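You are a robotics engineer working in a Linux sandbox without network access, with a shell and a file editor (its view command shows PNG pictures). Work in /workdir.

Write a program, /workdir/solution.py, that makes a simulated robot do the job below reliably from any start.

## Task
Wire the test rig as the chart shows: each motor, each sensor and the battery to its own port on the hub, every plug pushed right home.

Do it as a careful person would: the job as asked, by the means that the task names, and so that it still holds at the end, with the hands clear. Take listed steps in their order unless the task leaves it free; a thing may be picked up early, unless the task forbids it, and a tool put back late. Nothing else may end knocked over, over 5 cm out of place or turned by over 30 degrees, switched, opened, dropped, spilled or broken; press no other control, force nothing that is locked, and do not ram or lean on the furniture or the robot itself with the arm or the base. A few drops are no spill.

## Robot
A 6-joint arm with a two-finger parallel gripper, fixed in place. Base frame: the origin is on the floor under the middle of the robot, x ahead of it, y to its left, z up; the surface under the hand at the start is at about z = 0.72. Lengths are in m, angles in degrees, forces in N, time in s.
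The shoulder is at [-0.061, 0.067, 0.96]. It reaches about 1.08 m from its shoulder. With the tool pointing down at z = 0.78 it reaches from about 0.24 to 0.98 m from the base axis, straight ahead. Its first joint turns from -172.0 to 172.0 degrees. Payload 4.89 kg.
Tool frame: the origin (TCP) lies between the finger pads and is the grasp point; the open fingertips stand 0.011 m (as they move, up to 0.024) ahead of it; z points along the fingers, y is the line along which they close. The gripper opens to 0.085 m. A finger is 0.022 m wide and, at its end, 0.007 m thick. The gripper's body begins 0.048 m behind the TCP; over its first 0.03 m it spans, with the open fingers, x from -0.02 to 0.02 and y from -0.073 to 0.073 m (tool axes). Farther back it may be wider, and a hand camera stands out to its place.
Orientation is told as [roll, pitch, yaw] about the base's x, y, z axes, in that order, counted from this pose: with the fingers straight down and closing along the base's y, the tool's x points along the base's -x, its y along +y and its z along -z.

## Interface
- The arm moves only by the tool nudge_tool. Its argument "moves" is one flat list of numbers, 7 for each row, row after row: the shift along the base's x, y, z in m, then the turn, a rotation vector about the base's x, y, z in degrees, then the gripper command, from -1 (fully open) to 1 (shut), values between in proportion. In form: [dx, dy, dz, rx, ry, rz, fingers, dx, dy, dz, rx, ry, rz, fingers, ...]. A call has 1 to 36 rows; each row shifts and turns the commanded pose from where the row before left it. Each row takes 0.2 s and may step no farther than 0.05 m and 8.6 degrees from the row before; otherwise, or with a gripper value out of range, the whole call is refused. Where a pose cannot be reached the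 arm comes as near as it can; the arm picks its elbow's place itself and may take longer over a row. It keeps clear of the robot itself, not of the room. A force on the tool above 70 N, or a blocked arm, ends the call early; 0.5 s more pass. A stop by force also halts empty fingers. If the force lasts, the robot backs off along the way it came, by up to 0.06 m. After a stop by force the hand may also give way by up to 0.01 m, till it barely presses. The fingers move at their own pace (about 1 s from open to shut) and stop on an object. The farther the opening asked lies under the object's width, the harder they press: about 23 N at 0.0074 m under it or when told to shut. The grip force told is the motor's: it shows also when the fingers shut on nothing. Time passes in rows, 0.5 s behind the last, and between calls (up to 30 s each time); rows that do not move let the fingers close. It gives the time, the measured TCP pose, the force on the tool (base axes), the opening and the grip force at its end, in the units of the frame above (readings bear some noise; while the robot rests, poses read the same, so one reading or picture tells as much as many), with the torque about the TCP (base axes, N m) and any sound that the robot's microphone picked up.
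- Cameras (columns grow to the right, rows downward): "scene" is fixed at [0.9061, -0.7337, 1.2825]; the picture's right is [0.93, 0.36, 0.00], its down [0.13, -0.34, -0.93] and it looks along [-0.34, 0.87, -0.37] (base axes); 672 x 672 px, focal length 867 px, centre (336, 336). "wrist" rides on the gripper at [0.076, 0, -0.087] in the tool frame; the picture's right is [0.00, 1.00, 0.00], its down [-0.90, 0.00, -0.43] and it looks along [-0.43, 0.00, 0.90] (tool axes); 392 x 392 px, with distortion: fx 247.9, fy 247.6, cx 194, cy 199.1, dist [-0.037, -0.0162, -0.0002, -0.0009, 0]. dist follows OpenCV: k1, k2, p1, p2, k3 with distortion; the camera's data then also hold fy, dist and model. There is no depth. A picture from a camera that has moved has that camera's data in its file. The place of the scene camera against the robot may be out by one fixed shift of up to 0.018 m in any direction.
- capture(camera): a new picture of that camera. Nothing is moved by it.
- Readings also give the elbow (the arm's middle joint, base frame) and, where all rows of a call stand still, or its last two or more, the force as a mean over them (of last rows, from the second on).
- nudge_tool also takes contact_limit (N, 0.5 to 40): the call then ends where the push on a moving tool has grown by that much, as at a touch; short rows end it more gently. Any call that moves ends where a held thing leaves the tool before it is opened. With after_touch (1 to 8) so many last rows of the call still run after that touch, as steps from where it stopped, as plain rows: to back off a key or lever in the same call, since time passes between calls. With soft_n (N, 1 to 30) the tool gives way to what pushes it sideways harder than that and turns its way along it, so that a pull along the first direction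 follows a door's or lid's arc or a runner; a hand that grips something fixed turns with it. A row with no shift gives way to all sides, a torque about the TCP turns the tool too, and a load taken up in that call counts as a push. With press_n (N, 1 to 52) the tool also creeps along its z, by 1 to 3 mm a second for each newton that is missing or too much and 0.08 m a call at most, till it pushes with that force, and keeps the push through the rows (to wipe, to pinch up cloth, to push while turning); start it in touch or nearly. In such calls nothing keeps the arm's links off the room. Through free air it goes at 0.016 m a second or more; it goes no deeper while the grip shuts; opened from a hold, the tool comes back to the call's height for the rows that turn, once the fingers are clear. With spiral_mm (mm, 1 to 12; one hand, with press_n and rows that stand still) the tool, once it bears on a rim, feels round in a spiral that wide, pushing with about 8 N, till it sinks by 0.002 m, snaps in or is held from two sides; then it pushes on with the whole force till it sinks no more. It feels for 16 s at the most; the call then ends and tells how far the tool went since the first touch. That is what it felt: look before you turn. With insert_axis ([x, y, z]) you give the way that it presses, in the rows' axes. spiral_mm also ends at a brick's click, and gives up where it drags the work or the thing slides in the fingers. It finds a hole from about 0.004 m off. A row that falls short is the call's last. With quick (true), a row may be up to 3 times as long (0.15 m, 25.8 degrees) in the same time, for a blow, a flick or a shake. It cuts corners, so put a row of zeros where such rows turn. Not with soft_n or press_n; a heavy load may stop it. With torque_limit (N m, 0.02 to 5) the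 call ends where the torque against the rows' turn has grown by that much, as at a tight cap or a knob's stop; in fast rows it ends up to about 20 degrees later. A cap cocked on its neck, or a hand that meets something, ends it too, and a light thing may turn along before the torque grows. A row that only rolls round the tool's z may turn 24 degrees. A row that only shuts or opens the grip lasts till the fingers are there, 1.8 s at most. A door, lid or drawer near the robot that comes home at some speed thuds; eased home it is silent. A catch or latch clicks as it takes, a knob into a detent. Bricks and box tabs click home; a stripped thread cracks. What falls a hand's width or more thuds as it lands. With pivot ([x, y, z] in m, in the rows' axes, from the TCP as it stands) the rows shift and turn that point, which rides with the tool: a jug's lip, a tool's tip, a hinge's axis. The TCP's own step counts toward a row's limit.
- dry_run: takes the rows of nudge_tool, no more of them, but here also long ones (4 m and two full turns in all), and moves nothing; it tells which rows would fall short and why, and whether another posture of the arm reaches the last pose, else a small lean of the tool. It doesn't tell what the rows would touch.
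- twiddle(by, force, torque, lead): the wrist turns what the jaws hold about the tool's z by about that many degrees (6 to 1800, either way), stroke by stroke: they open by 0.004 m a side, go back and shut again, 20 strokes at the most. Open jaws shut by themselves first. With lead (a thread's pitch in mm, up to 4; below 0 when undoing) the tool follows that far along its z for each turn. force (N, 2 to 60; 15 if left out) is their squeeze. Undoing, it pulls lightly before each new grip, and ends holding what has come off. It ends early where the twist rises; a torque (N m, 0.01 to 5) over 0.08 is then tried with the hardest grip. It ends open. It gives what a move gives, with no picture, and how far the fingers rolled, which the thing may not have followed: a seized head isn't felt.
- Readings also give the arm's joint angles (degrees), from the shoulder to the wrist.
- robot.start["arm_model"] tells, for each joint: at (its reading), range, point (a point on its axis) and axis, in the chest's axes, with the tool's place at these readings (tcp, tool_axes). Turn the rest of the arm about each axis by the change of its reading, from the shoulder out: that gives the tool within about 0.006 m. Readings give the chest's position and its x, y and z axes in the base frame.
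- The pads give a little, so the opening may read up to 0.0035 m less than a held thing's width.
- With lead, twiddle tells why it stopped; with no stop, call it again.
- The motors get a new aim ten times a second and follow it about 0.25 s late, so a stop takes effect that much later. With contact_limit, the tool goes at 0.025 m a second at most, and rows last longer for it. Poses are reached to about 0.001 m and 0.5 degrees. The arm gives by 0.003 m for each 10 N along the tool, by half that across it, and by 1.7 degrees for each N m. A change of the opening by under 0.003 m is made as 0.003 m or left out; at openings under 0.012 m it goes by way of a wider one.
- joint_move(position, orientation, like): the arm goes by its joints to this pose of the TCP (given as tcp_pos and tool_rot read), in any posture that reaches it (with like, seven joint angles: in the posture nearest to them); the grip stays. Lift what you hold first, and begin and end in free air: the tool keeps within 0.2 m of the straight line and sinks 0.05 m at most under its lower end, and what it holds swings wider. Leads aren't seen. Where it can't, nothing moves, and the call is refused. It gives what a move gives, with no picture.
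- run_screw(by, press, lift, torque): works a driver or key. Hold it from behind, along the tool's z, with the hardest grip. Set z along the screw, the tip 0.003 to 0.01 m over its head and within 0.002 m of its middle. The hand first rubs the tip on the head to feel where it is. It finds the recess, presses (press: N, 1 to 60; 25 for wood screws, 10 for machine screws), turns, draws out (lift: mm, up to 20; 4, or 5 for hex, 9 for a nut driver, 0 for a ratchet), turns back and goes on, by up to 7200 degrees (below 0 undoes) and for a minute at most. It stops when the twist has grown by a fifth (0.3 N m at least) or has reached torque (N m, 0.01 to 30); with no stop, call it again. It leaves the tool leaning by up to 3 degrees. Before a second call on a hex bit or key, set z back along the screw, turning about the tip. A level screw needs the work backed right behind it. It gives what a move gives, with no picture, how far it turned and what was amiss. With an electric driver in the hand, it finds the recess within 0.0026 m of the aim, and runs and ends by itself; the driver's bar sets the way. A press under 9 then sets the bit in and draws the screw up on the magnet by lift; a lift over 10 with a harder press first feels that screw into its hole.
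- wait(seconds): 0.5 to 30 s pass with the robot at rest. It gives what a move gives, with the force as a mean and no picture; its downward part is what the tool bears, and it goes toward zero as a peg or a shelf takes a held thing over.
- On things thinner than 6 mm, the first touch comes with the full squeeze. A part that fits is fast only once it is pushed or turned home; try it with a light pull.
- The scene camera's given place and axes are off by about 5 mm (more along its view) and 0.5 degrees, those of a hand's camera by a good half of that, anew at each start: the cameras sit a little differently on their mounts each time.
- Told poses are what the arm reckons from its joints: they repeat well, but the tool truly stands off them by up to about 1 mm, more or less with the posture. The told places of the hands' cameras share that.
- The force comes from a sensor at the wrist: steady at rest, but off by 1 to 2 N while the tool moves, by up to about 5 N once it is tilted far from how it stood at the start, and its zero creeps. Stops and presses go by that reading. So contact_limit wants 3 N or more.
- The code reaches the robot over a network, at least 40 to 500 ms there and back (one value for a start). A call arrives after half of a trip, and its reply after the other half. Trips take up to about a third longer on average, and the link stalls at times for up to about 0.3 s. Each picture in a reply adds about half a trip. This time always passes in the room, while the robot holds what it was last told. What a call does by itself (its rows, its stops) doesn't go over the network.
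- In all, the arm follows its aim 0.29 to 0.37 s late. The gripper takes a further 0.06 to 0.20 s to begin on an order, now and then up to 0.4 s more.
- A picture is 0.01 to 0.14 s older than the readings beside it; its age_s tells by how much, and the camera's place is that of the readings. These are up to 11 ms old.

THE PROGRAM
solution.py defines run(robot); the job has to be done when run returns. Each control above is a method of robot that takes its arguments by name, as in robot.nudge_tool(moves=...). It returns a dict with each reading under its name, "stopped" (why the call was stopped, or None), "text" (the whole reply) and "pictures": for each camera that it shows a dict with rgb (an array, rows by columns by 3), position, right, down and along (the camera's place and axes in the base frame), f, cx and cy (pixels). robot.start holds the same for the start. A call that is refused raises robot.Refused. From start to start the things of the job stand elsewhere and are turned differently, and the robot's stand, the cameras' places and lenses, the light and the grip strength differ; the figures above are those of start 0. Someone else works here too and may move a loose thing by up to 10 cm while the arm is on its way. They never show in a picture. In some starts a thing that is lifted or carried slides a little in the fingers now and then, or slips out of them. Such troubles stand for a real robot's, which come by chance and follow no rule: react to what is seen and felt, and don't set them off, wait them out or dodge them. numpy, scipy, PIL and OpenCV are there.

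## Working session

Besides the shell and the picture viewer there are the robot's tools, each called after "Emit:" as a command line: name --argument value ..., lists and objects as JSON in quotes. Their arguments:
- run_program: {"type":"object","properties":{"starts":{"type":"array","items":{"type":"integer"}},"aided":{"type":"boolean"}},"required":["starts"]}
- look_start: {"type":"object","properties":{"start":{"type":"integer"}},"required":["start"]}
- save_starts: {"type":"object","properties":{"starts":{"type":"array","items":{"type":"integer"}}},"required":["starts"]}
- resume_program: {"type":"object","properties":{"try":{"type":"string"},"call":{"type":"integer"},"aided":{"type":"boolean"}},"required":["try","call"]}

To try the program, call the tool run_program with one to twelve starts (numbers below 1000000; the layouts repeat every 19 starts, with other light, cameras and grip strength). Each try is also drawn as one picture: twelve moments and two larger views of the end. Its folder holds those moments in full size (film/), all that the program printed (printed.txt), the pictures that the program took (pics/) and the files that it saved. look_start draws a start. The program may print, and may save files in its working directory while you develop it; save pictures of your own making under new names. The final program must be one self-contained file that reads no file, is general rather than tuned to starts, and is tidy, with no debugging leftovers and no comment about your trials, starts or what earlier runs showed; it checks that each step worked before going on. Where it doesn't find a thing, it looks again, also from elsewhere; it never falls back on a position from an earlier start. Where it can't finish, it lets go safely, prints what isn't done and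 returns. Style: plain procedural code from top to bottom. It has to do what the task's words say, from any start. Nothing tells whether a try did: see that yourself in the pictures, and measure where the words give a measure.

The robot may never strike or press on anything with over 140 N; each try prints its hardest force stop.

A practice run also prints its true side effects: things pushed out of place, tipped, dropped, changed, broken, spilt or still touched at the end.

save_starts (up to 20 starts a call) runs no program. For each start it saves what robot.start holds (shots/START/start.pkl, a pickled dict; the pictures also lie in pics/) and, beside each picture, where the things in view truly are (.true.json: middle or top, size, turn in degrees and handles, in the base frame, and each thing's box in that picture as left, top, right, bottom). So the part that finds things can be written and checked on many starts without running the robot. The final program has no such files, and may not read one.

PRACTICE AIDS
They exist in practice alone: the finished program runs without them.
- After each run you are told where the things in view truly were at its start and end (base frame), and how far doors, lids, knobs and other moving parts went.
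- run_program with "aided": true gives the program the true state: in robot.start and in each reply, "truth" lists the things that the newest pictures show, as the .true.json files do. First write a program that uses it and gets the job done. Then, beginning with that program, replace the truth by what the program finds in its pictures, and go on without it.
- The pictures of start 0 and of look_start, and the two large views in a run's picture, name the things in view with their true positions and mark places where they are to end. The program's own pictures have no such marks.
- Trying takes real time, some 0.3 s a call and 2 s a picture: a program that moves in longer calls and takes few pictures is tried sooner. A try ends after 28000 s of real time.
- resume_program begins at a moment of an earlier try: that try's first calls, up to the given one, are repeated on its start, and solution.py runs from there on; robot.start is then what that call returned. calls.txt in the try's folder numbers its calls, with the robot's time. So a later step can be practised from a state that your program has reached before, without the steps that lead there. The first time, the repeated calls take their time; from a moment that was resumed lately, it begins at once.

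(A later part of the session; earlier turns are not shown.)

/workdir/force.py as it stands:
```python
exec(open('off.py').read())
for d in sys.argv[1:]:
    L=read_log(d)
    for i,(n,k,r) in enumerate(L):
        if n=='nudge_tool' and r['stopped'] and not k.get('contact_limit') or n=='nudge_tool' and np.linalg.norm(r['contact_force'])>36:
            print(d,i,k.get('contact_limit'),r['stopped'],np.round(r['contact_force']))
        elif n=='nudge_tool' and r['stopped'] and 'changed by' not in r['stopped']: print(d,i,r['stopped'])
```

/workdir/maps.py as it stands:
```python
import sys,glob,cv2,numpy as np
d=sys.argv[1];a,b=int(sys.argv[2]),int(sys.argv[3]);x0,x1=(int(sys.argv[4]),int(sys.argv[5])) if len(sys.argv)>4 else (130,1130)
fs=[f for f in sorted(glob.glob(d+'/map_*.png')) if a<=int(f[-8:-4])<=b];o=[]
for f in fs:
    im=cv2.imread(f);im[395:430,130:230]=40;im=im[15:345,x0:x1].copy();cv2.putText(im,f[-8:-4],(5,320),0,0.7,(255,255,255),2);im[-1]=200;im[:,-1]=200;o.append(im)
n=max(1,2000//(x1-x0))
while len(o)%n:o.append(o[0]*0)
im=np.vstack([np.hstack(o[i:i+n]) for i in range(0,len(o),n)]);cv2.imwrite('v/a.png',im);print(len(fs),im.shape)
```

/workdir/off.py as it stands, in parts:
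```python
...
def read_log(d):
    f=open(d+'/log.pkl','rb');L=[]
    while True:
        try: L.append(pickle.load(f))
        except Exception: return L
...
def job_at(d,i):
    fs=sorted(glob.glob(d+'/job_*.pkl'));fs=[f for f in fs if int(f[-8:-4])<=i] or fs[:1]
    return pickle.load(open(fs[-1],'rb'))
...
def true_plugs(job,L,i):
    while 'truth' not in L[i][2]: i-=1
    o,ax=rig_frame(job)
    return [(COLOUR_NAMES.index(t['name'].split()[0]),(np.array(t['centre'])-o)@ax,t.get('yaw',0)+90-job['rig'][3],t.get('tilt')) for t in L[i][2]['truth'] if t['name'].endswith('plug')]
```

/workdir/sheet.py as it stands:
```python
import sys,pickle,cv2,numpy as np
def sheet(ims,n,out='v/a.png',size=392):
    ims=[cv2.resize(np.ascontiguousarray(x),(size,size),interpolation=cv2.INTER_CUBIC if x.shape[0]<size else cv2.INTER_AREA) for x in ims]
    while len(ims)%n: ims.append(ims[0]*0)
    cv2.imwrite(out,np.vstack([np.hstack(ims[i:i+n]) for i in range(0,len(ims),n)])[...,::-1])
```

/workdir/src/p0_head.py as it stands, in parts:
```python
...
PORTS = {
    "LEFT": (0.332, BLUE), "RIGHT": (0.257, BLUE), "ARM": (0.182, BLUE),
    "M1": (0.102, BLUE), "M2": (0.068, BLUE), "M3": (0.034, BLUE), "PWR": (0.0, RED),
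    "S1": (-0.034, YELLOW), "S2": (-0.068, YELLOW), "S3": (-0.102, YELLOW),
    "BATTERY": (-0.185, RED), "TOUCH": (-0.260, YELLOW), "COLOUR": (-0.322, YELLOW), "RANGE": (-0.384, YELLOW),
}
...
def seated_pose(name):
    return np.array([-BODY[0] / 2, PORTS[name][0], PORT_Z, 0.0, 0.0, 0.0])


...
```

Emit:
run_program --starts '[0,1,2,3,5,6,7,11,12,18]' --aided true

```text
start 0: the program ran to its end; ended at 3372 s after 1980 calls; force stops 0; side effects: none; picture: runs/012_start0/film.png
truly, at the start (base frame, m): blue lead middle [0.256, 0.481, 0.723]; blue plug middle [0.284, 0.605, 0.727], turned -24.0 degrees; blue plug middle [0.33, 0.585, 0.727], turned -24.0 degrees; blue lead middle [0.336, 0.407, 0.723]; blue plug middle [0.394, 0.52, 0.727], turned -39.0 degrees; blue plug middle [0.433, 0.488, 0.727], turned -39.0 degrees; blue lead middle [0.379, 0.288, 0.725]; blue plug middle [0.435, 0.407, 0.727], turned -36.0 degrees; blue plug middle [0.469, 0.371, 0.727], turned -39.0 degrees; red lead middle [0.433, 0.375, 0.728]; red plug middle [0.539, 0.438, 0.727], turned -72.0 degrees; red plug middle [0.555, 0.391, 0.727], turned -71.0 degrees; yellow lead middle [0.44, 0.232, 0.724]; yellow plug middle [0.533, 0.314, 0.727], turned -60.0 degrees; yellow plug middle [0.559, 0.272, 0.727], turned -61.0 degrees; yellow lead middle [0.668, 0.118, 0.725]
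truly, at the end (base frame, m): blue lead middle [0.374, 0.472, 0.737]; blue plug middle [0.353, 0.639, 0.752], turned -45.0 degrees; blue plug middle [0.54, 0.453, 0.752], turned -45.0 degrees; blue lead middle [0.407, 0.428, 0.736]; blue plug middle [0.406, 0.586, 0.752], turned -45.0 degrees; blue plug middle [0.564, 0.429, 0.752], turned -45.0 degrees; blue lead middle [0.509, 0.408, 0.744]; blue plug middle [0.46, 0.533, 0.752], turned -45.0 degrees; blue plug middle [0.516, 0.477, 0.752], turned -45.0 degrees; red lead middle [0.58, 0.26, 0.743]; red plug middle [0.587, 0.403, 0.752], turned -45.0 degrees; red plug middle [0.718, 0.272, 0.752], turned -45.0 degrees; yellow lead middle [0.619, 0.215, 0.733]; yellow plug middle [0.659, 0.331, 0.752], turned -45.0 degrees; yellow plug middle [0.771, 0.219, 0.752], turned -45.0 degrees; yellow lead middle [0.684, 0.229, 0.75]
All seven leads are wired as the chart shows.
real 4990 cpu 643

start 1: the program ran to its end; ended at 1906 s after 1086 calls; force stops 0; side effects: none; picture: runs/012_start1/film.png
truly, at the start (base frame, m): blue lead middle [0.516, 0.11, 0.723]; blue plug middle [0.643, 0.121, 0.728], turned -97.0 degrees; blue plug middle [0.637, 0.071, 0.727], turned -97.0 degrees; blue lead middle [0.668, 0.101, 0.723]; blue plug middle [0.787, 0.058, 0.727], turned -121.0 degrees; blue plug middle [0.762, 0.015, 0.727], turned -121.0 degrees; blue lead middle [0.6, -0.067, 0.723]; blue plug middle [0.726, -0.049, 0.727], turned -93.0 degrees; blue plug middle [0.723, -0.099, 0.727], turned -93.0 degrees; red lead middle [0.573, -0.24, 0.723]; red plug middle [0.673, -0.163, 0.727], turned -64.0 degrees; red plug middle [0.695, -0.208, 0.727], turned -64.0 degrees; yellow lead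 middle [0.614, -0.337, 0.725]; yellow plug middle [0.718, -0.271, 0.727], turned -68.0 degrees; yellow plug middle [0.739, -0.315, 0.727], turned -72.0 degrees; yellow lead middle [0.599, -0.385, 0.723]
truly, at the end (base frame, m): blue lead middle [0.697, 0.02, 0.749]; blue plug middle [0.802, 0.152, 0.752], turned -90.0 degrees; blue plug middle [0.802, -0.112, 0.752], turned -90.0 degrees; blue lead middle [0.689, -0.038, 0.754]; blue plug middle [0.802, 0.077, 0.752], turned -90.0 degrees; blue plug middle [0.802, -0.146, 0.752], turned -90.0 degrees; blue lead middle [0.687, -0.041, 0.743]; blue plug middle [0.802, 0.002, 0.752], turned -90.0 degrees; blue plug middle [0.802, -0.078, 0.752], turned -90.0 degrees; red lead middle [0.686, -0.272, 0.735]; red plug middle [0.8, -0.18, 0.752], turned -90.0 degrees; red plug middle [0.8, -0.365, 0.752], turned -90.0 degrees; yellow lead middle [0.684, -0.358, 0.733]; yellow plug middle [0.8, -0.282, 0.752], turned -90.0 degrees; yellow plug middle [0.8, -0.44, 0.752], turned -90.0 degrees; yellow lead middle [0.703, -0.359, 0.739]
All seven leads are wired as the chart shows.
real 2691 cpu 351

start 2: the program ran to its end; ended at 2034 s after 1099 calls; force stops 0; side effects: none; picture: runs/012_start2/film.png
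truly, at the start (base frame, m): blue lead middle [0.322, 0.619, 0.723]; blue plug middle [0.434, 0.679, 0.727], turned -73.0 degrees; blue plug middle [0.448, 0.631, 0.727], turned -73.0 degrees; blue lead middle [0.384, 0.342, 0.724]; blue plug middle [0.482, 0.422, 0.727], turned -62.0 degrees; blue plug middle [0.506, 0.378, 0.727], turned -62.0 degrees; blue lead middle [0.467, 0.366, 0.723]; blue plug middle [0.566, 0.446, 0.727], turned -62.0 degrees; blue plug middle [0.589, 0.401, 0.727], turned -62.0 degrees; red lead middle [0.594, 0.325, 0.723]; red plug middle [0.665, 0.429, 0.727], turned -46.0 degrees; red plug middle [0.7, 0.392, 0.727], turned -46.0 degrees; yellow lead middle [0.669, 0.183, 0.724]; yellow plug middle [0.706, 0.311, 0.727], turned -22.0 degrees; yellow plug middle [0.742, 0.272, 0.727], turned -20.0 degrees; yellow lead middle [0.729, 0.149, 0.724]
truly, at the end (base frame, m): blue lead middle [0.479, 0.507, 0.739]; blue plug middle [0.459, 0.675, 0.752], turned -45.0 degrees; blue plug middle [0.646, 0.488, 0.752], turned -45.0 degrees; blue lead middle [0.513, 0.463, 0.737]; blue plug middle [0.512, 0.622, 0.752], turned -45.0 degrees; blue plug middle [0.67, 0.464, 0.752], turned -45.0 degrees; blue lead middle [0.504, 0.457, 0.733]; blue plug middle [0.565, 0.569, 0.752], turned -45.0 degrees; blue plug middle [0.622, 0.512, 0.752], turned -45.0 degrees; red lead middle [0.677, 0.292, 0.735]; red plug middle [0.693, 0.439, 0.752], turned -44.0 degrees; red plug middle [0.824, 0.308, 0.752], turned -45.0 degrees; yellow lead middle [0.737, 0.23, 0.733]; yellow plug middle [0.765, 0.367, 0.752], turned -45.0 degrees; yellow plug middle [0.877, 0.255, 0.752], turned -45.0 degrees; yellow lead middle [0.752, 0.244, 0.737]
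All seven leads are wired as the chart shows.
real 2758 cpu 361

start 3: the program ran to its end; ended at 1886 s after 1011 calls; force stops 0; side effects: none; picture: runs/012_start3/film.png
truly, at the start (base frame, m): blue lead middle [0.291, 0.526, 0.724]; blue plug middle [0.334, 0.645, 0.727], turned -31.0 degrees; blue plug middle [0.377, 0.62, 0.727], turned -31.0 degrees; blue lead middle [0.367, 0.568, 0.723]; blue plug middle [0.468, 0.644, 0.727], turned -63.0 degrees; blue plug middle [0.49, 0.6, 0.727], turned -64.0 degrees; blue lead middle [0.465, 0.375, 0.723]; blue plug middle [0.518, 0.49, 0.727], turned -35.0 degrees; blue plug middle [0.559, 0.461, 0.727], turned -35.0 degrees; red lead middle [0.535, 0.323, 0.723]; red plug middle [0.62, 0.415, 0.727], turned -55.0 degrees; red plug middle [0.649, 0.375, 0.727], turned -55.0 degrees; yellow lead middle [0.64, 0.302, 0.723]; yellow plug middle [0.699, 0.416, 0.727], turned -51.0 degrees; yellow plug middle [0.731, 0.377, 0.727], turned -51.0 degrees; yellow lead middle [0.673, 0.172, 0.723]
truly, at the end (base frame, m): blue lead middle [0.444, 0.542, 0.739]; blue plug middle [0.424, 0.71, 0.752], turned -45.0 degrees; blue plug middle [0.611, 0.523, 0.752], turned -45.0 degrees; blue lead middle [0.477, 0.5, 0.737]; blue plug middle [0.477, 0.657, 0.752], turned -45.0 degrees; blue plug middle [0.635, 0.499, 0.752], turned -45.0 degrees; blue lead middle [0.47, 0.491, 0.733]; blue plug middle [0.53, 0.604, 0.752], turned -45.0 degrees; blue plug middle [0.587, 0.547, 0.752], turned -45.0 degrees; red lead middle [0.642, 0.328, 0.734]; red plug middle [0.658, 0.474, 0.752], turned -44.0 degrees; red plug middle [0.789, 0.343, 0.752], turned -45.0 degrees; yellow lead middle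 [0.714, 0.257, 0.732]; yellow plug middle [0.73, 0.402, 0.752], turned -45.0 degrees; yellow plug middle [0.842, 0.29, 0.752], turned -45.0 degrees; yellow lead middle [0.715, 0.279, 0.738]
All seven leads are wired as the chart shows.
real 2516 cpu 336

start 5: the program ran to its end; ended at 1893 s after 1106 calls; force stops 0; side effects: none; picture: runs/012_start5/film.png
truly, at the start (base frame, m): blue lead middle [0.358, 0.585, 0.725]; blue plug middle [0.42, 0.7, 0.727], turned -38.0 degrees; blue plug middle [0.454, 0.663, 0.727], turned -40.0 degrees; blue lead middle [0.368, 0.501, 0.724]; blue plug middle [0.452, 0.591, 0.727], turned -57.0 degrees; blue plug middle [0.488, 0.554, 0.727], turned -54.0 degrees; blue lead middle [0.506, 0.485, 0.725]; blue plug middle [0.538, 0.604, 0.727], turned -30.0 degrees; blue plug middle [0.585, 0.587, 0.727], turned -29.0 degrees; red lead middle [0.529, 0.435, 0.723]; red plug middle [0.634, 0.504, 0.727], turned -61.0 degrees; red plug middle [0.652, 0.458, 0.727], turned -69.0 degrees; yellow lead middle [0.648, 0.283, 0.723]; yellow plug middle [0.697, 0.389, 0.727], turned -22.0 degrees; yellow plug middle [0.743, 0.371, 0.727], turned -22.0 degrees; yellow lead middle [0.622, 0.184, 0.723]
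truly, at the end (base frame, m): blue lead middle [0.483, 0.581, 0.743]; blue plug middle [0.459, 0.745, 0.752], turned -45.0 degrees; blue plug middle [0.646, 0.559, 0.752], turned -45.0 degrees; blue lead middle [0.537, 0.54, 0.741]; blue plug middle [0.512, 0.692, 0.752], turned -45.0 degrees; blue plug middle [0.67, 0.534, 0.752], turned -44.0 degrees; blue lead middle [0.507, 0.526, 0.732]; blue plug middle [0.566, 0.639, 0.752], turned -45.0 degrees; blue plug middle [0.622, 0.583, 0.752], turned -45.0 degrees; red lead middle [0.677, 0.363, 0.735]; red plug middle [0.693, 0.509, 0.752], turned -44.0 degrees; red plug middle [0.824, 0.379, 0.752], turned -45.0 degrees; yellow lead middle [0.73, 0.311, 0.733]; yellow plug middle [0.765, 0.437, 0.752], turned -45.0 degrees; yellow plug middle [0.877, 0.325, 0.752], turned -45.0 degrees; yellow lead middle [0.751, 0.314, 0.738]
All seven leads are wired as the chart shows.
real 2694 cpu 367

start 6: the program ran to its end; ended at 2210 s after 1220 calls; force stops 0; side effects: none; picture: runs/012_start6/film.png
truly, at the start (base frame, m): blue lead middle [0.309, 0.621, 0.723]; blue plug middle [0.423, 0.677, 0.727], turned -75.0 degrees; blue plug middle [0.436, 0.629, 0.727], turned -75.0 degrees; blue lead middle [0.378, 0.538, 0.723]; blue plug middle [0.49, 0.598, 0.727], turned -73.0 degrees; blue plug middle [0.505, 0.55, 0.727], turned -73.0 degrees; blue lead middle [0.474, 0.39, 0.724]; blue plug middle [0.533, 0.503, 0.727], turned -39.0 degrees; blue plug middle [0.573, 0.469, 0.728], turned -38.0 degrees; red lead middle [0.566, 0.431, 0.723]; red plug middle [0.598, 0.553, 0.727], turned -28.0 degrees; red plug middle [0.643, 0.53, 0.727], turned -27.0 degrees; yellow lead middle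 [0.625, 0.244, 0.724]; yellow plug middle [0.691, 0.352, 0.727], turned -45.0 degrees; yellow plug middle [0.726, 0.316, 0.727], turned -45.0 degrees; yellow lead middle [0.682, 0.281, 0.723]
truly, at the end (base frame, m): blue lead middle [0.479, 0.578, 0.739]; blue plug middle [0.459, 0.746, 0.752], turned -45.0 degrees; blue plug middle [0.646, 0.559, 0.752], turned -45.0 degrees; blue lead middle [0.513, 0.535, 0.737]; blue plug middle [0.512, 0.693, 0.752], turned -45.0 degrees; blue plug middle [0.67, 0.535, 0.752], turned -45.0 degrees; blue lead middle [0.51, 0.522, 0.734]; blue plug middle [0.565, 0.639, 0.752], turned -45.0 degrees; blue plug middle [0.622, 0.583, 0.752], turned -45.0 degrees; red lead middle [0.677, 0.363, 0.735]; red plug middle [0.693, 0.509, 0.752], turned -45.0 degrees; red plug middle [0.824, 0.379, 0.752], turned -45.0 degrees; yellow lead middle [0.737, 0.301, 0.733]; yellow plug middle [0.765, 0.437, 0.752], turned -45.0 degrees; yellow plug middle [0.877, 0.326, 0.752], turned -45.0 degrees; yellow lead middle [0.752, 0.315, 0.737]
All seven leads are wired as the chart shows.
real 2987 cpu 375

start 7: the program ran to its end; ended at 1539 s after 975 calls; force stops 0; side effects: none; picture: runs/012_start7/film.png
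truly, at the start (base frame, m): blue lead middle [0.358, 0.525, 0.723]; blue plug middle [0.426, 0.635, 0.727], turned -41.0 degrees; blue plug middle [0.46, 0.597, 0.727], turned -47.0 degrees; blue lead middle [0.434, 0.497, 0.723]; blue plug middle [0.516, 0.593, 0.727], turned -52.0 degrees; blue plug middle [0.548, 0.556, 0.727], turned -52.0 degrees; blue lead middle [0.542, 0.313, 0.723]; blue plug middle [0.607, 0.422, 0.727], turned -42.0 degrees; blue plug middle [0.644, 0.388, 0.727], turned -42.0 degrees; red lead middle [0.623, 0.295, 0.723]; red plug middle [0.707, 0.388, 0.727], turned -53.0 degrees; red plug middle [0.737, 0.348, 0.727], turned -53.0 degrees; yellow lead middle [0.675, 0.135, 0.723]; yellow plug middle [0.716, 0.253, 0.727], turned -31.0 degrees; yellow plug middle [0.759, 0.228, 0.727], turned -31.0 degrees; yellow lead middle [0.768, 0.171, 0.723]
truly, at the end (base frame, m): blue lead middle [0.515, 0.472, 0.739]; blue plug middle [0.495, 0.639, 0.752], turned -45.0 degrees; blue plug middle [0.682, 0.453, 0.752], turned -45.0 degrees; blue lead middle [0.548, 0.428, 0.737]; blue plug middle [0.548, 0.586, 0.752], turned -45.0 degrees; blue plug middle [0.705, 0.429, 0.752], turned -45.0 degrees; blue lead middle [0.542, 0.419, 0.733]; blue plug middle [0.601, 0.533, 0.752], turned -45.0 degrees; blue plug middle [0.658, 0.477, 0.752], turned -45.0 degrees; red lead middle [0.713, 0.257, 0.735]; red plug middle [0.728, 0.403, 0.752], turned -45.0 degrees; red plug middle [0.859, 0.272, 0.752], turned -45.0 degrees; yellow lead middle [0.772, 0.195, 0.733]; yellow plug middle [0.8, 0.331, 0.752], turned -45.0 degrees; yellow plug middle [0.912, 0.219, 0.752], turned -45.0 degrees; yellow lead middle [0.789, 0.206, 0.739]
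All seven leads are wired as the chart shows.
real 2272 cpu 307

start 11: the program ran to its end; ended at 1676 s after 1035 calls; force stops 0; side effects: none; picture: runs/012_start11/film.png
truly, at the start (base frame, m): blue lead middle [0.33, 0.608, 0.723]; blue plug middle [0.338, 0.734, 0.727], turned -15.0 degrees; blue plug middle [0.386, 0.722, 0.727], turned -15.0 degrees; blue lead middle [0.363, 0.516, 0.723]; blue plug middle [0.407, 0.635, 0.727], turned -32.0 degrees; blue plug middle [0.449, 0.609, 0.727], turned -32.0 degrees; blue lead middle [0.498, 0.442, 0.723]; blue plug middle [0.542, 0.561, 0.727], turned -32.0 degrees; blue plug middle [0.584, 0.534, 0.727], turned -32.0 degrees; red lead middle [0.524, 0.346, 0.723]; red plug middle [0.577, 0.46, 0.727], turned -36.0 degrees; red plug middle [0.617, 0.43, 0.727], turned -36.0 degrees; yellow lead middle [0.633, 0.25, 0.725]; yellow plug middle [0.644, 0.373, 0.727], turned -20.0 degrees; yellow plug middle [0.696, 0.361, 0.728], turned -19.0 degrees; yellow lead middle [0.641, 0.257, 0.724]
truly, at the end (base frame, m): blue lead middle [0.444, 0.613, 0.739]; blue plug middle [0.424, 0.781, 0.752], turned -45.0 degrees; blue plug middle [0.611, 0.594, 0.752], turned -45.0 degrees; blue lead middle [0.478, 0.569, 0.737]; blue plug middle [0.477, 0.728, 0.752], turned -45.0 degrees; blue plug middle [0.635, 0.57, 0.752], turned -45.0 degrees; blue lead middle [0.473, 0.558, 0.733]; blue plug middle [0.53, 0.675, 0.752], turned -45.0 degrees; blue plug middle [0.587, 0.618, 0.752], turned -45.0 degrees; red lead middle [0.642, 0.399, 0.734]; red plug middle [0.658, 0.545, 0.752], turned -45.0 degrees; red plug middle [0.789, 0.414, 0.752], turned -45.0 degrees; yellow lead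 middle [0.712, 0.374, 0.74]; yellow plug middle [0.73, 0.472, 0.752], turned -45.0 degrees; yellow plug middle [0.842, 0.36, 0.752], turned -45.0 degrees; yellow lead middle [0.729, 0.346, 0.738]
All seven leads are wired as the chart shows.
real 2462 cpu 335

start 12: the program ran to its end; ended at 1875 s after 1002 calls; force stops 0; side effects: none; picture: runs/012_start12/film.png
truly, at the start (base frame, m): blue lead middle [0.267, 0.54, 0.724]; blue plug middle [0.284, 0.672, 0.727], turned -19.0 degrees; blue plug middle [0.326, 0.645, 0.727], turned -14.0 degrees; blue lead middle [0.247, 0.497, 0.724]; blue plug middle [0.359, 0.557, 0.728], turned -74.0 degrees; blue plug middle [0.372, 0.51, 0.727], turned -77.0 degrees; blue lead middle [0.356, 0.385, 0.723]; blue plug middle [0.422, 0.493, 0.727], turned -43.0 degrees; blue plug middle [0.459, 0.459, 0.727], turned -43.0 degrees; red lead middle [0.433, 0.313, 0.723]; red plug middle [0.489, 0.425, 0.727], turned -38.0 degrees; red plug middle [0.529, 0.394, 0.727], turned -38.0 degrees; yellow lead middle [0.556, 0.223, 0.723]; yellow plug middle [0.587, 0.342, 0.727], turned -22.0 degrees; yellow plug middle [0.633, 0.323, 0.727], turned -22.0 degrees; yellow lead middle [0.57, 0.097, 0.723]
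truly, at the end (base frame, m): blue lead middle [0.373, 0.542, 0.739]; blue plug middle [0.353, 0.71, 0.752], turned -45.0 degrees; blue plug middle [0.54, 0.523, 0.752], turned -45.0 degrees; blue lead middle [0.407, 0.499, 0.737]; blue plug middle [0.406, 0.657, 0.752], turned -45.0 degrees; blue plug middle [0.564, 0.499, 0.752], turned -45.0 degrees; blue lead middle [0.403, 0.488, 0.733]; blue plug middle [0.459, 0.604, 0.752], turned -45.0 degrees; blue plug middle [0.516, 0.548, 0.752], turned -45.0 degrees; red lead middle [0.572, 0.326, 0.735]; red plug middle [0.587, 0.474, 0.752], turned -45.0 degrees; red plug middle [0.718, 0.343, 0.752], turned -45.0 degrees; yellow lead middle [0.63, 0.266, 0.733]; yellow plug middle [0.659, 0.402, 0.752], turned -45.0 degrees; yellow plug middle [0.771, 0.29, 0.752], turned -45.0 degrees; yellow lead middle [0.645, 0.279, 0.739]
All seven leads are wired as the chart shows.
real 2545 cpu 338

start 18: the program ran to its end; ended at 1956 s after 1097 calls; force stops 0; side effects: none; picture: runs/012_start18/film.png
truly, at the start (base frame, m): blue lead middle [0.285, 0.572, 0.723]; blue plug middle [0.367, 0.665, 0.727], turned -47.0 degrees; blue plug middle [0.4, 0.63, 0.727], turned -57.0 degrees; blue lead middle [0.338, 0.512, 0.723]; blue plug middle [0.445, 0.58, 0.727], turned -66.0 degrees; blue plug middle [0.463, 0.533, 0.727], turned -70.0 degrees; blue lead middle [0.411, 0.303, 0.723]; blue plug middle [0.468, 0.417, 0.727], turned -37.0 degrees; blue plug middle [0.507, 0.387, 0.727], turned -37.0 degrees; red lead middle [0.536, 0.391, 0.723]; red plug middle [0.497, 0.501, 0.727], turned -48.0 degrees; red plug middle [0.531, 0.464, 0.727], turned -48.0 degrees; yellow lead middle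 [0.564, 0.197, 0.723]; yellow plug middle [0.604, 0.316, 0.727], turned -30.0 degrees; yellow plug middle [0.647, 0.291, 0.727], turned -30.0 degrees; yellow lead middle [0.693, 0.148, 0.723]
truly, at the end (base frame, m): blue lead middle [0.409, 0.507, 0.739]; blue plug middle [0.389, 0.675, 0.752], turned -45.0 degrees; blue plug middle [0.575, 0.488, 0.752], turned -45.0 degrees; blue lead middle [0.442, 0.464, 0.737]; blue plug middle [0.442, 0.622, 0.752], turned -45.0 degrees; blue plug middle [0.599, 0.464, 0.752], turned -45.0 degrees; blue lead middle [0.439, 0.451, 0.733]; blue plug middle [0.495, 0.569, 0.752], turned -45.0 degrees; blue plug middle [0.551, 0.512, 0.752], turned -45.0 degrees; red lead middle [0.648, 0.279, 0.735]; red plug middle [0.622, 0.439, 0.752], turned -45.0 degrees; red plug middle [0.753, 0.308, 0.752], turned -45.0 degrees; yellow lead middle [0.674, 0.226, 0.733]; yellow plug middle [0.694, 0.367, 0.752], turned -45.0 degrees; yellow plug middle [0.806, 0.255, 0.752], turned -45.0 degrees; yellow lead middle [0.677, 0.248, 0.738]
All seven leads are wired as the chart shows.
real 2685 cpu 347
```

```bash
cd /workdir; python3 force.py runs/012_*; for s in 0 1 2 3 5 6 7 11 12 18; do echo "--- $s"; python3 brief.py runs/012_start$s | cut -c1-170; done
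```

```text
runs/012_start0 1131 stopped in row 9: the held thing left the tool; the commanded pose is now the measured one
--- 0
58 10 s0 B m72 R Y m90 | Y>-449 (-34 -275 6) c0 w17.9 put [-80. -449. -48.]
 Y>-401 Y>-353 Y>-305
213 8 s0 Y m23 | TOUCH (-126 -73 -16) c0 w17.9 OK
253 8 s1 Y m26 | S3 (-26 -7 15) cinf  pinch 3 3.1 [-51. -31.]
290 8 s1 Y m28 | S3 (-77 -35 14) c0 w17.9 OK
 BATTERY
402 12 s3 B m56 R Y m33
 PWR
455 12 s4 B m69 R Y m36 | S1 (-160 -304 4) c2 w17.9 OK
498 8 s5 Y m51 | COLOUR (-139 -336 8 -68 5 -0) c0 w17.9 OK
545 12 s6 B m70 Y m82 | S2 (-168 -404 11 -54 7 9) c16 a18 h-2 w19.3 back 0.0193 None put [-181. -424. -43.]
584 8 s6 Y m114 | S2 (-179 -424 -46) c2 w17.9 o1.2 OK
628 8 s7 Y m118 | RANGE (-134 -372 8 -75 6 1) c0 w17.9 OK
671 10 s8 B m70 Y m120 | B>275 (-70 218 6) c0 w17.9 put [-100. 274. 25.]
 B>227
747 8 s8 B m50 | ARM (-118 41 85) cinf  pinch 13 2.0 [3. -80.]
 ARM
853 22 s9 B[0.0] m34 | M1 (-182 -178 -128) cinf  pinch 9 2.8 [28. 96.]
907 18 s9 B[0.0] m38 proud {'COLOUR': 0.0} P COLOUR False 0.0
958 22 s9 B[0.0] m38 R Y m120 proud {'COLOUR': 2.8} P COLOUR False 0.0
1008 22 s9 B[0.0] m37 R Y m120 proud {'COLOUR': 3.1} P COLOUR False 0.0
1059 22 s9 B[0.0] m40 R Y m120 | M1 (-162 -164 -100) cinf  pinch 24 2.8 [-81. 58.]
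1113 18 s9 B[0.0] m38 | M1 (-72 -99 -16) c20 a20 h-2 w17.9 back 0.0179 None put False [-73. -99. -16.]
1151 8 s9 B m66 | M1 (-85 -117 8 -40 5 2) c34 a22 h-2 w17.9 OK-1.2
1214 10 s8 B m65 R Y m0
1214 10 s8 B m65 | RANGE (-84 -233 12 -52 10 2) cinf  pinch 10 2.8 [15. 99.]
1249 8 s8 Y m0 | RANGE (-102 -148 9) cinf  pinch 23 3.6 [3. 40.]
1283 8 s8 Y m6 | COLOUR (-129 -148 -11) cinf  pinch 26 2.5 [-26. 31.]
1317 8 s8 Y m6 | RANGE (-140 -186 10 -46 7 -0) c24 a-30 h-8 w17.9 shed x8.1 x9.7 OK
1373 10 s9 B m66 Y m2 proud {'TOUCH': 0.0} P TOUCH False 0.0
1402 10 s9 B m65 R Y m8 proud {'TOUCH': 0.0} P TOUCH False 0.0
1431 10 s9 B m66 R Y m15 | COLOUR (-152 -126 -7) c63 a-28 h-8 pinch 11 2.0 [1. 80.]
1466 8 s9 Y m28 proud {'TOUCH': 0.2} P TOUCH True 3.1
1495 10 s9 B m66 R Y m38 proud {'PWR': 0.7} P PWR True 1.7
1524 10 s9 B m66 R Y m47 unplug RANGE put [-81. -364. -60.]
1558 10 s8 B m66 R Y m48 | COLOUR (-81 -361 -58) c0 w17.9 OK
1601 10 s9 B m66 Y m59 | RANGE (-162 -65 -28) c0 w17.9 x7.0 x8.9 OK
1660 10 s10 B m66 Y | M3 (-81 227 29) c2 w17.9 OK
1723 10 s11 B m50 R Y
 RIGHT
1764 6 s12 B m81 | M2 (-70 310 17) c2 w17.9 o-4.3 x15.3 OK-2.0
1807 6 s13 B m90 | LEFT (-86 352 55) c0 w17.9 OK
1842 6 s14 B m120 P P P P P S3 True 1.1 P P P P P P P P P
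1979 10 s14 B m120 R Y m59
--- 1
58 10 s0 B m70 R Y m43 | Y>-449 (-171 -367 2) c0 w17.9 put [-180. -450. -22.]
 Y>-401 Y>-353
170 8 s0 Y m28 | Y>-305 (-90 -208 -16) c0 w17.9 put [-79. -304. -30.]
207 8 s0 Y m28 | TOUCH (-75 -135 20) c0 w17.9 OK
 S3
296 12 s2 B m69 R Y m68 | BATTERY (-120 -29 26) c0 w17.9 OK
 PWR
381 12 s4 B m69 R Y m68 | S1 (-79 -304 -29) c2 w17.9 OK
 COLOUR
472 12 s6 B m69 Y m84 | S2 (-150 -400 -19) c2 w17.9 OK
515 8 s7 Y m90 | RANGE (-175 -378 -87) c2 L-15 w17.9 o1.7 OK
561 10 s8 B m69 Y m117 | B>371 (-173 301 -7) c0 w17.9 put [-161. 371. 13.]
 B>323
631 6 s8 B m59 | B>275 (-28 239 -31) cinf  pinch 3 2.9 [-50. 33.]
 B>227 ARM M1 M3 RIGHT
866 8 s12 B m69 | M2 (-123 324 36) c2 w17.9 OK
906 8 s13 B m69 | LEFT (-136 384 80) c0 w17.9 OK
945 6 s14 B m82 P P P P P P P P P P P P P P
1085 10 s14 B m89 R Y m120
--- 2
58 10 s0 B m91 R Y m47 | Y>-449 (-151 -332 23) c0 w18.0 put [-140. -449. -12.]
 Y>-401 Y>-353
172 8 s0 Y m21 | Y>-305 (-74 -205 -3) c0 w18.0 put [-80. -306. -28.]
212 8 s0 Y m21 | S3 (-95 -100 23) c0 w18.0 OK
254 8 s1 Y m21 | TOUCH (-60 -148 38) c0 w18.0 OK
306 12 s2 B m67 R Y m26 | BATTERY (-42 -38 -2) c0 w18.0 OK
 PWR
395 12 s4 B m68 R Y m30 | S1 (-61 -320 -41) c2 w18.0 OK
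 COLOUR
486 12 s6 B m68 Y m85 | S2 (-159 -401 -11) c2 w18.0 OK
526 8 s7 Y m91 | RANGE (-151 -375 -81) c2 L-10 w18.0 OK
576 12 s8 B m68 Y m119 | B>275 (-177 138 -17) c69 a-8 h-8 pinch 21 2.4 [-24. 32.]
 B>275 B>227 ARM
730 8 s9 B m62 | M1 (-114 46 -28) c0 w18.0 OK
770 8 s10 B m76 | M3 (-180 227 22) c2 w18.0 OK
 RIGHT
852 8 s12 B m91 | M2 (-53 310 -28) c2 w18.0 OK
895 8 s13 B m120 | LEFT (-32 342 48) cinf  pinch 3 2.9 [-39. 8.]
926 6 s13 B m120 | LEFT (-73 349 56) c0 w18.0 OK
962 6 s14 B m120 P P P P P P P P P P P P P P
1098 10 s14 B m120 R Y m120
--- 3
58 10 s0 B m91 R Y m90 | Y>-449 (-74 -401 28) c0 w17.9 put [-80. -449. 14.]
 Y>-401
132 8 s0 Y m62 | Y>-353 (-94 -246 2) c0 w17.9 put [-121. -353. -31.]
 Y>-305 TOUCH
247 8 s1 Y m65 | S3 (-27 -73 12) c0 w17.9 OK
296 12 s2 B m71 R Y m68 | PWR (-82 -15 -10) c0 w17.9 OK
 BATTERY
384 12 s4 B m71 R Y m68 | S1 (-90 -305 -26) c2 w17.9 OK
 COLOUR
473 12 s6 B m71 Y m84 | S2 (-90 -401 6) c2 w17.9 OK
514 8 s7 Y m92 | RANGE (-101 -370 -66) c2 L-5 w17.9 OK
560 10 s8 B m71 Y m120 | B>371 (-124 350 14) c0 w17.9 put [-130. 371. 20.]
 B>323 B>275 ARM M1 RIGHT M3
806 6 s12 B m87 | M2 (-123 336 20) c4 w17.9 OK
843 6 s13 B m88 | LEFT (-129 358 71) c0 w17.9 OK
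878 6 s14 B m117 P P P P P P P P P P P P P P
1010 10 s14 B m120 R Y m120
--- 5
58 10 s0 B m77 R Y m90 | Y>-449 (-36 -402 11) c33 a18 h-2 L-15 pinch 9 3.2 [-59. -8.]
 Y>-449 Y>-401
167 8 s0 Y m64 | Y>-353 (-180 -231 -12) c0 w18.0 put [-81. -353. -29.]
 Y>-305
243 8 s0 Y m25 | TOUCH (-76 -134 23) c0 w18.0 OK
282 8 s1 Y m28 | S3 (-93 -88 47) c0 w18.0 OK
330 12 s2 B m67 R Y m30 | BATTERY (-79 -7 -23) c0 w18.0 OK
 PWR
417 12 s4 B m67 R Y m31 | S1 (-110 -304 -1) c2 w18.0 OK
 COLOUR
508 12 s6 B m67 Y m83 | S2 (-91 -401 -38) c2 w18.0 OK
551 8 s7 Y m91 | RANGE (-137 -383 -80) c2 L-15 w18.0 OK
595 10 s8 B m66 Y m118 | B>371 (-73 328 7) c0 w18.0 put [-80. 371. 18.]
 B>323 B>275 B>227 ARM M1
809 6 s10 B m52 | M3 (-130 227 4) c2 w18.0 x10.1 x5.3 OK-1.3
857 6 s11 B m26 | RIGHT (-91 276 33) c0 w18.0 OK
893 6 s12 B m26 | M2 (-74 326 54) c2 w18.0 OK
 LEFT
970 6 s14 B m84 P P P P P P P P P P P P P P
1105 10 s14 B m111 R Y m120
--- 6
58 10 s0 B m75 R Y m80 | Y>-449 (-192 -287 -6) c0 w18.0 put [-200. -448. -45.]
 Y>-401
135 8 s0 Y m67 | Y>-353 (-62 -179 1) c0 w18.0 put [-79. -353. -45.]
 Y>-305 S3 TOUCH
305 12 s2 B m67 R Y m56 | BATTERY (-35 50 18) c0 w18.0 OK
 PWR
396 12 s4 B m55 R Y m63 | B>11 (-110 -39 9 -23 3 -0) c15 a12 h-2 w18.0 put [-130. 11. 4.]
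434 8 s4 B m52 | S1 (-46 -346 -38) cinf  pinch 4 2.8 [-38. -13.]
469 8 s4 Y m52 | S1 (-82 -362 -51) cinf  pinch 10 3.1 [4. 40.]
 S1 COLOUR
595 12 s6 B m67 Y m84 | S2 (-169 -402 -30) c2 w18.0 OK
636 8 s7 Y m91 | RANGE (-193 -374 -92) c2 L-15 w18.0 o1.5 OK
686 12 s8 B m67 Y m120 | B>371 (-88 311 -30) c0 w18.0 put [-80. 372. -12.]
 B>323 B>275 B>227 ARM
877 8 s9 B m63 | M1 (-124 10 -47) c0 w18.0 OK
920 8 s10 B m66 | M3 (-99 228 -8) c2 w18.0 OK
 RIGHT
1005 8 s12 B m82 | M2 (-99 323 -9) c2 w18.0 OK
1045 8 s13 B m101 | LEFT (-83 357 61) c0 w18.0 OK
1080 6 s14 B m113 P P P P P P P P P P P P P P
1219 10 s14 B m117 R Y m120
--- 7
58 10 s0 B m52 R Y m90 | Y>-449 (-147 -351 -6) c0 w18.0 put [-180. -448. -36.]
 Y>-401
133 8 s0 Y m69 | Y>-353 (-28 -191 5) c0 w18.0 put [-80. -353. -41.]
 Y>-305 S3
250 8 s1 Y m61 | TOUCH (-116 -146 14) c0 w18.0 OK
303 12 s2 B m53 R Y m69 | PWR (-40 5 -8) c0 w18.0 OK
 BATTERY
389 12 s4 B m54 R Y m69 | S1 (-80 -305 -40) c2 w18.0 OK
 COLOUR
479 12 s6 B m53 Y m84 | S2 (-150 -401 -31) c2 w18.0 OK
522 8 s7 Y m91 | RANGE (-178 -376 -88) c2 L-20 w18.0 o2.5 OK-1.9
570 12 s8 B m55 Y m109 | ARM (-89 99 3) c0 w18.0 OK
611 8 s9 B m61 | M1 (-84 48 -17) c0 w18.0 OK
650 8 s10 B m62 | M3 (-35 236 -7) c2 w18.0 OK
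691 8 s11 B m51 | RIGHT (-32 280 33) cinf  pinch 11 3.1 [-39. -8.]
 RIGHT
768 8 s12 B m82 | M2 (-68 327 -2) c2 w18.0 OK
808 8 s13 B m112 | LEFT (-65 371 56) c0 w18.0 OK
846 6 s14 B m120 P P P P P P P P P P P P P P
974 10 s14 B m120 R Y m120
--- 11
58 10 s0 B m78 R Y m62 | Y>-449 (-144 -371 -5) c0 w18.0 put [-170. -448. -29.]
 Y>-401 Y>-353
169 8 s0 Y m20 | Y>-305 (-104 -224 -34) c0 w18.0 put [-80. -305. -31.]
209 8 s0 Y m24 | S3 (-150 -115 42) c0 w18.0 OK
248 8 s1 Y m21 | TOUCH (-38 -152 36) c1 a-4 h-4 w18.0 OK
299 12 s2 B m70 R Y m40 | BATTERY (-124 -52 8) c0 w18.0 OK
 PWR
385 12 s4 B m70 R Y m54 | S1 (-76 -307 -64) c2 w18.0 OK
429 8 s5 Y m53 | COLOUR (-108 -323 8 -60 5 -0) c0 w18.0 OK
478 12 s6 B m70 Y m61 | S2 (-139 -401 -27) c2 w18.0 OK
518 8 s7 Y m62 | RANGE (-168 -379 -87) c2 L-10 w18.0 OK
567 10 s8 B m70 Y m65 | B>275 (-130 241 13) c0 w18.0 put [-81. 275. 18.]
606 8 s8 B m26 | B>227 (-118 192 13) c0 w18.0 put [-110. 227. 4.]
643 8 s8 B m23 | ARM (-86 93 13) c0 w18.0 OK
703 10 s9 B m23 R Y m67
703 10 s9 B m23 | M1 (-72 44 -14) c0 w18.0 OK
740 6 s10 B m24 | M3 (-109 227 4) c2 w18.0 OK
 RIGHT
817 6 s12 B m80 | M2 (-83 316 30) c2 w18.0 OK
856 6 s13 B m93 | LEFT (-106 355 59) c0 w18.0 OK
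892 6 s14 B m120 P P P P P P P P P P P P P P
1034 10 s14 B m120 R Y m70
--- 12
58 10 s0 B m72 R Y m72 | Y>-449 (-152 -358 27) c0 w18.1 put [-129. -449. -2.]
 Y>-401
133 8 s0 Y m63 | Y>-353 (-170 -233 22) c0 w18.1 put [-159. -352. -15.]
 Y>-305 TOUCH
251 8 s1 Y m65 | S3 (-106 -93 39) c0 w18.1 OK
298 12 s2 B m59 R Y m67 | BATTERY (-112 -15 7) c0 w18.1 OK
 PWR
384 12 s4 B R Y m67 | S1 (-180 -304 -14) c2 w18.1 OK
 COLOUR
473 12 s6 B m59 Y m83 | S2 (-149 -401 0) c2 w18.1 OK
514 8 s7 Y m90 | RANGE (-140 -375 -79) c0 w18.1 OK
558 10 s8 B m59 Y m119 | B>323 (-79 304 31) c0 w18.1 put [-80. 323. 32.]
 B>275 B>227
658 6 s8 B m17 | ARM (-119 130 2) c0 w18.1 OK
693 6 s9 B m18 | M1 (-113 78 -18) c0 w18.1 OK
729 6 s10 B m19 | M3 (-120 227 -16) c2 w18.1 OK
 RIGHT
801 6 s12 B m80 | M2 (-81 322 24) c2 w18.1 OK
837 6 s13 B m89 | LEFT (-94 350 60) c0 w18.1 OK
872 6 s14 B m118 P P P P P P P P P P P P P P
1001 10 s14 B m120 R Y m120
--- 18
58 10 s0 B m54 R Y m80 | Y>-449 (-180 -340 -9) c0 w18.0 put [-230. -448. -45.]
 Y>-401
138 8 s0 Y m68 | Y>-353 (-41 -265 23) c0 w18.0 put [-80. -352. -29.]
 Y>-305 TOUCH
255 8 s1 Y m43 | S3 (-114 -74 20) c13 a-4 h-4 w18.0 o6.0 OK
302 12 s2 B m36 R Y m72 | BATTERY (-60 83 -4) c0 w18.0 OK
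 PWR
386 12 s4 B m37 R Y m69 | S1 (-82 -303 -15) c2 w18.0 OK
 COLOUR
479 12 s6 B m37 Y m86 | S2 (-190 -400 -38) c2 w18.0 OK
520 8 s7 Y m92 | RANGE (-214 -367 -97) c0 w18.0 OK
569 12 s8 B m37 Y m120 | B>371 (-36 341 -2) c0 w18.0 put [-81. 371. 1.]
608 8 s8 B m22 | B>323 (-56 299 -10) c0 w18.0 put [-80. 322. 8.]
 B>275 B>227 ARM M1
802 6 s10 B m64 | M3 (-80 227 9) c2 w18.0 OK
 RIGHT
878 6 s12 B m81 | M2 (-81 323 7) c2 w18.0 OK
917 6 s13 B m103 | LEFT (-84 357 61) c0 w18.0 OK
953 6 s14 B m112 P P P P P P P P P P P P P P
1096 10 s14 B m115 R Y m120
```

```bash
cd /workdir; cat > fin.py <<'E'
exec(open('off.py').read())
CH={('LEFT','M2'),('M3','RIGHT'),('ARM','M1'),('BATTERY','PWR'),('S3','TOUCH'),('COLOUR','S1'),('RANGE','S2')}
for d in sys.argv[1:]:
    L=read_log(d);job=job_at(d,len(L));pairs=set();worst=0
    for i in range(len(L)-1,len(L)-22,-1):
        if 'truth' not in L[i][2]: continue
        T=true_plugs(job,L,i);N=[min(PORTS,key=lambda n:abs(PORTS[n][0]-p[1])) for c,p,_,_ in T]
        names=[t['name'] for t in L[i][2]['truth'] if t['name'].endswith(('plug','lead'))];k=0
        for j,n in enumerate(names):
            if n.endswith('plug'):
                if j>=1 and names[j-1].endswith('plug') and names[j-2].endswith('lead'): pairs.add(tuple(sorted(N[k-1:k+1])))
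                k+=1
        e=np.array([(p-seated_pose(n)[:3])*1e3-[2*(c==0),0,0] for (c,p,_,_),n in zip(T,N)])
        if len(e): worst=max(worst,np.abs(e-np.median(e,0)).max())
    print(d[5:],len(pairs),'wrong',pairs-CH,'unseen',CH-pairs,'worst %.1f'%worst)
E
python3 fin.py runs/012_*
```

```text
012_start0 5 wrong set() unseen {('RANGE', 'S2'), ('COLOUR', 'S1')} worst 0.5
012_start1 5 wrong set() unseen {('RANGE', 'S2'), ('COLOUR', 'S1')} worst 0.0
012_start11 5 wrong set() unseen {('RANGE', 'S2'), ('COLOUR', 'S1')} worst 0.8
012_start12 5 wrong set() unseen {('RANGE', 'S2'), ('COLOUR', 'S1')} worst 0.4
012_start18 5 wrong set() unseen {('RANGE', 'S2'), ('COLOUR', 'S1')} worst 0.6
012_start2 5 wrong set() unseen {('RANGE', 'S2'), ('COLOUR', 'S1')} worst 0.6
012_start3 5 wrong set() unseen {('RANGE', 'S2'), ('COLOUR', 'S1')} worst 0.5
012_start5 5 wrong set() unseen {('RANGE', 'S2'), ('COLOUR', 'S1')} worst 0.7
012_start6 5 wrong set() unseen {('RANGE', 'S2'), ('COLOUR', 'S1')} worst 0.7
012_start7 5 wrong set() unseen {('RANGE', 'S2'), ('COLOUR', 'S1')} worst 0.8
```

```bash
cd /workdir; python3 maps.py runs/012_start0 200 1220 330 990
```

```text
22 (2640, 1980, 3)
```

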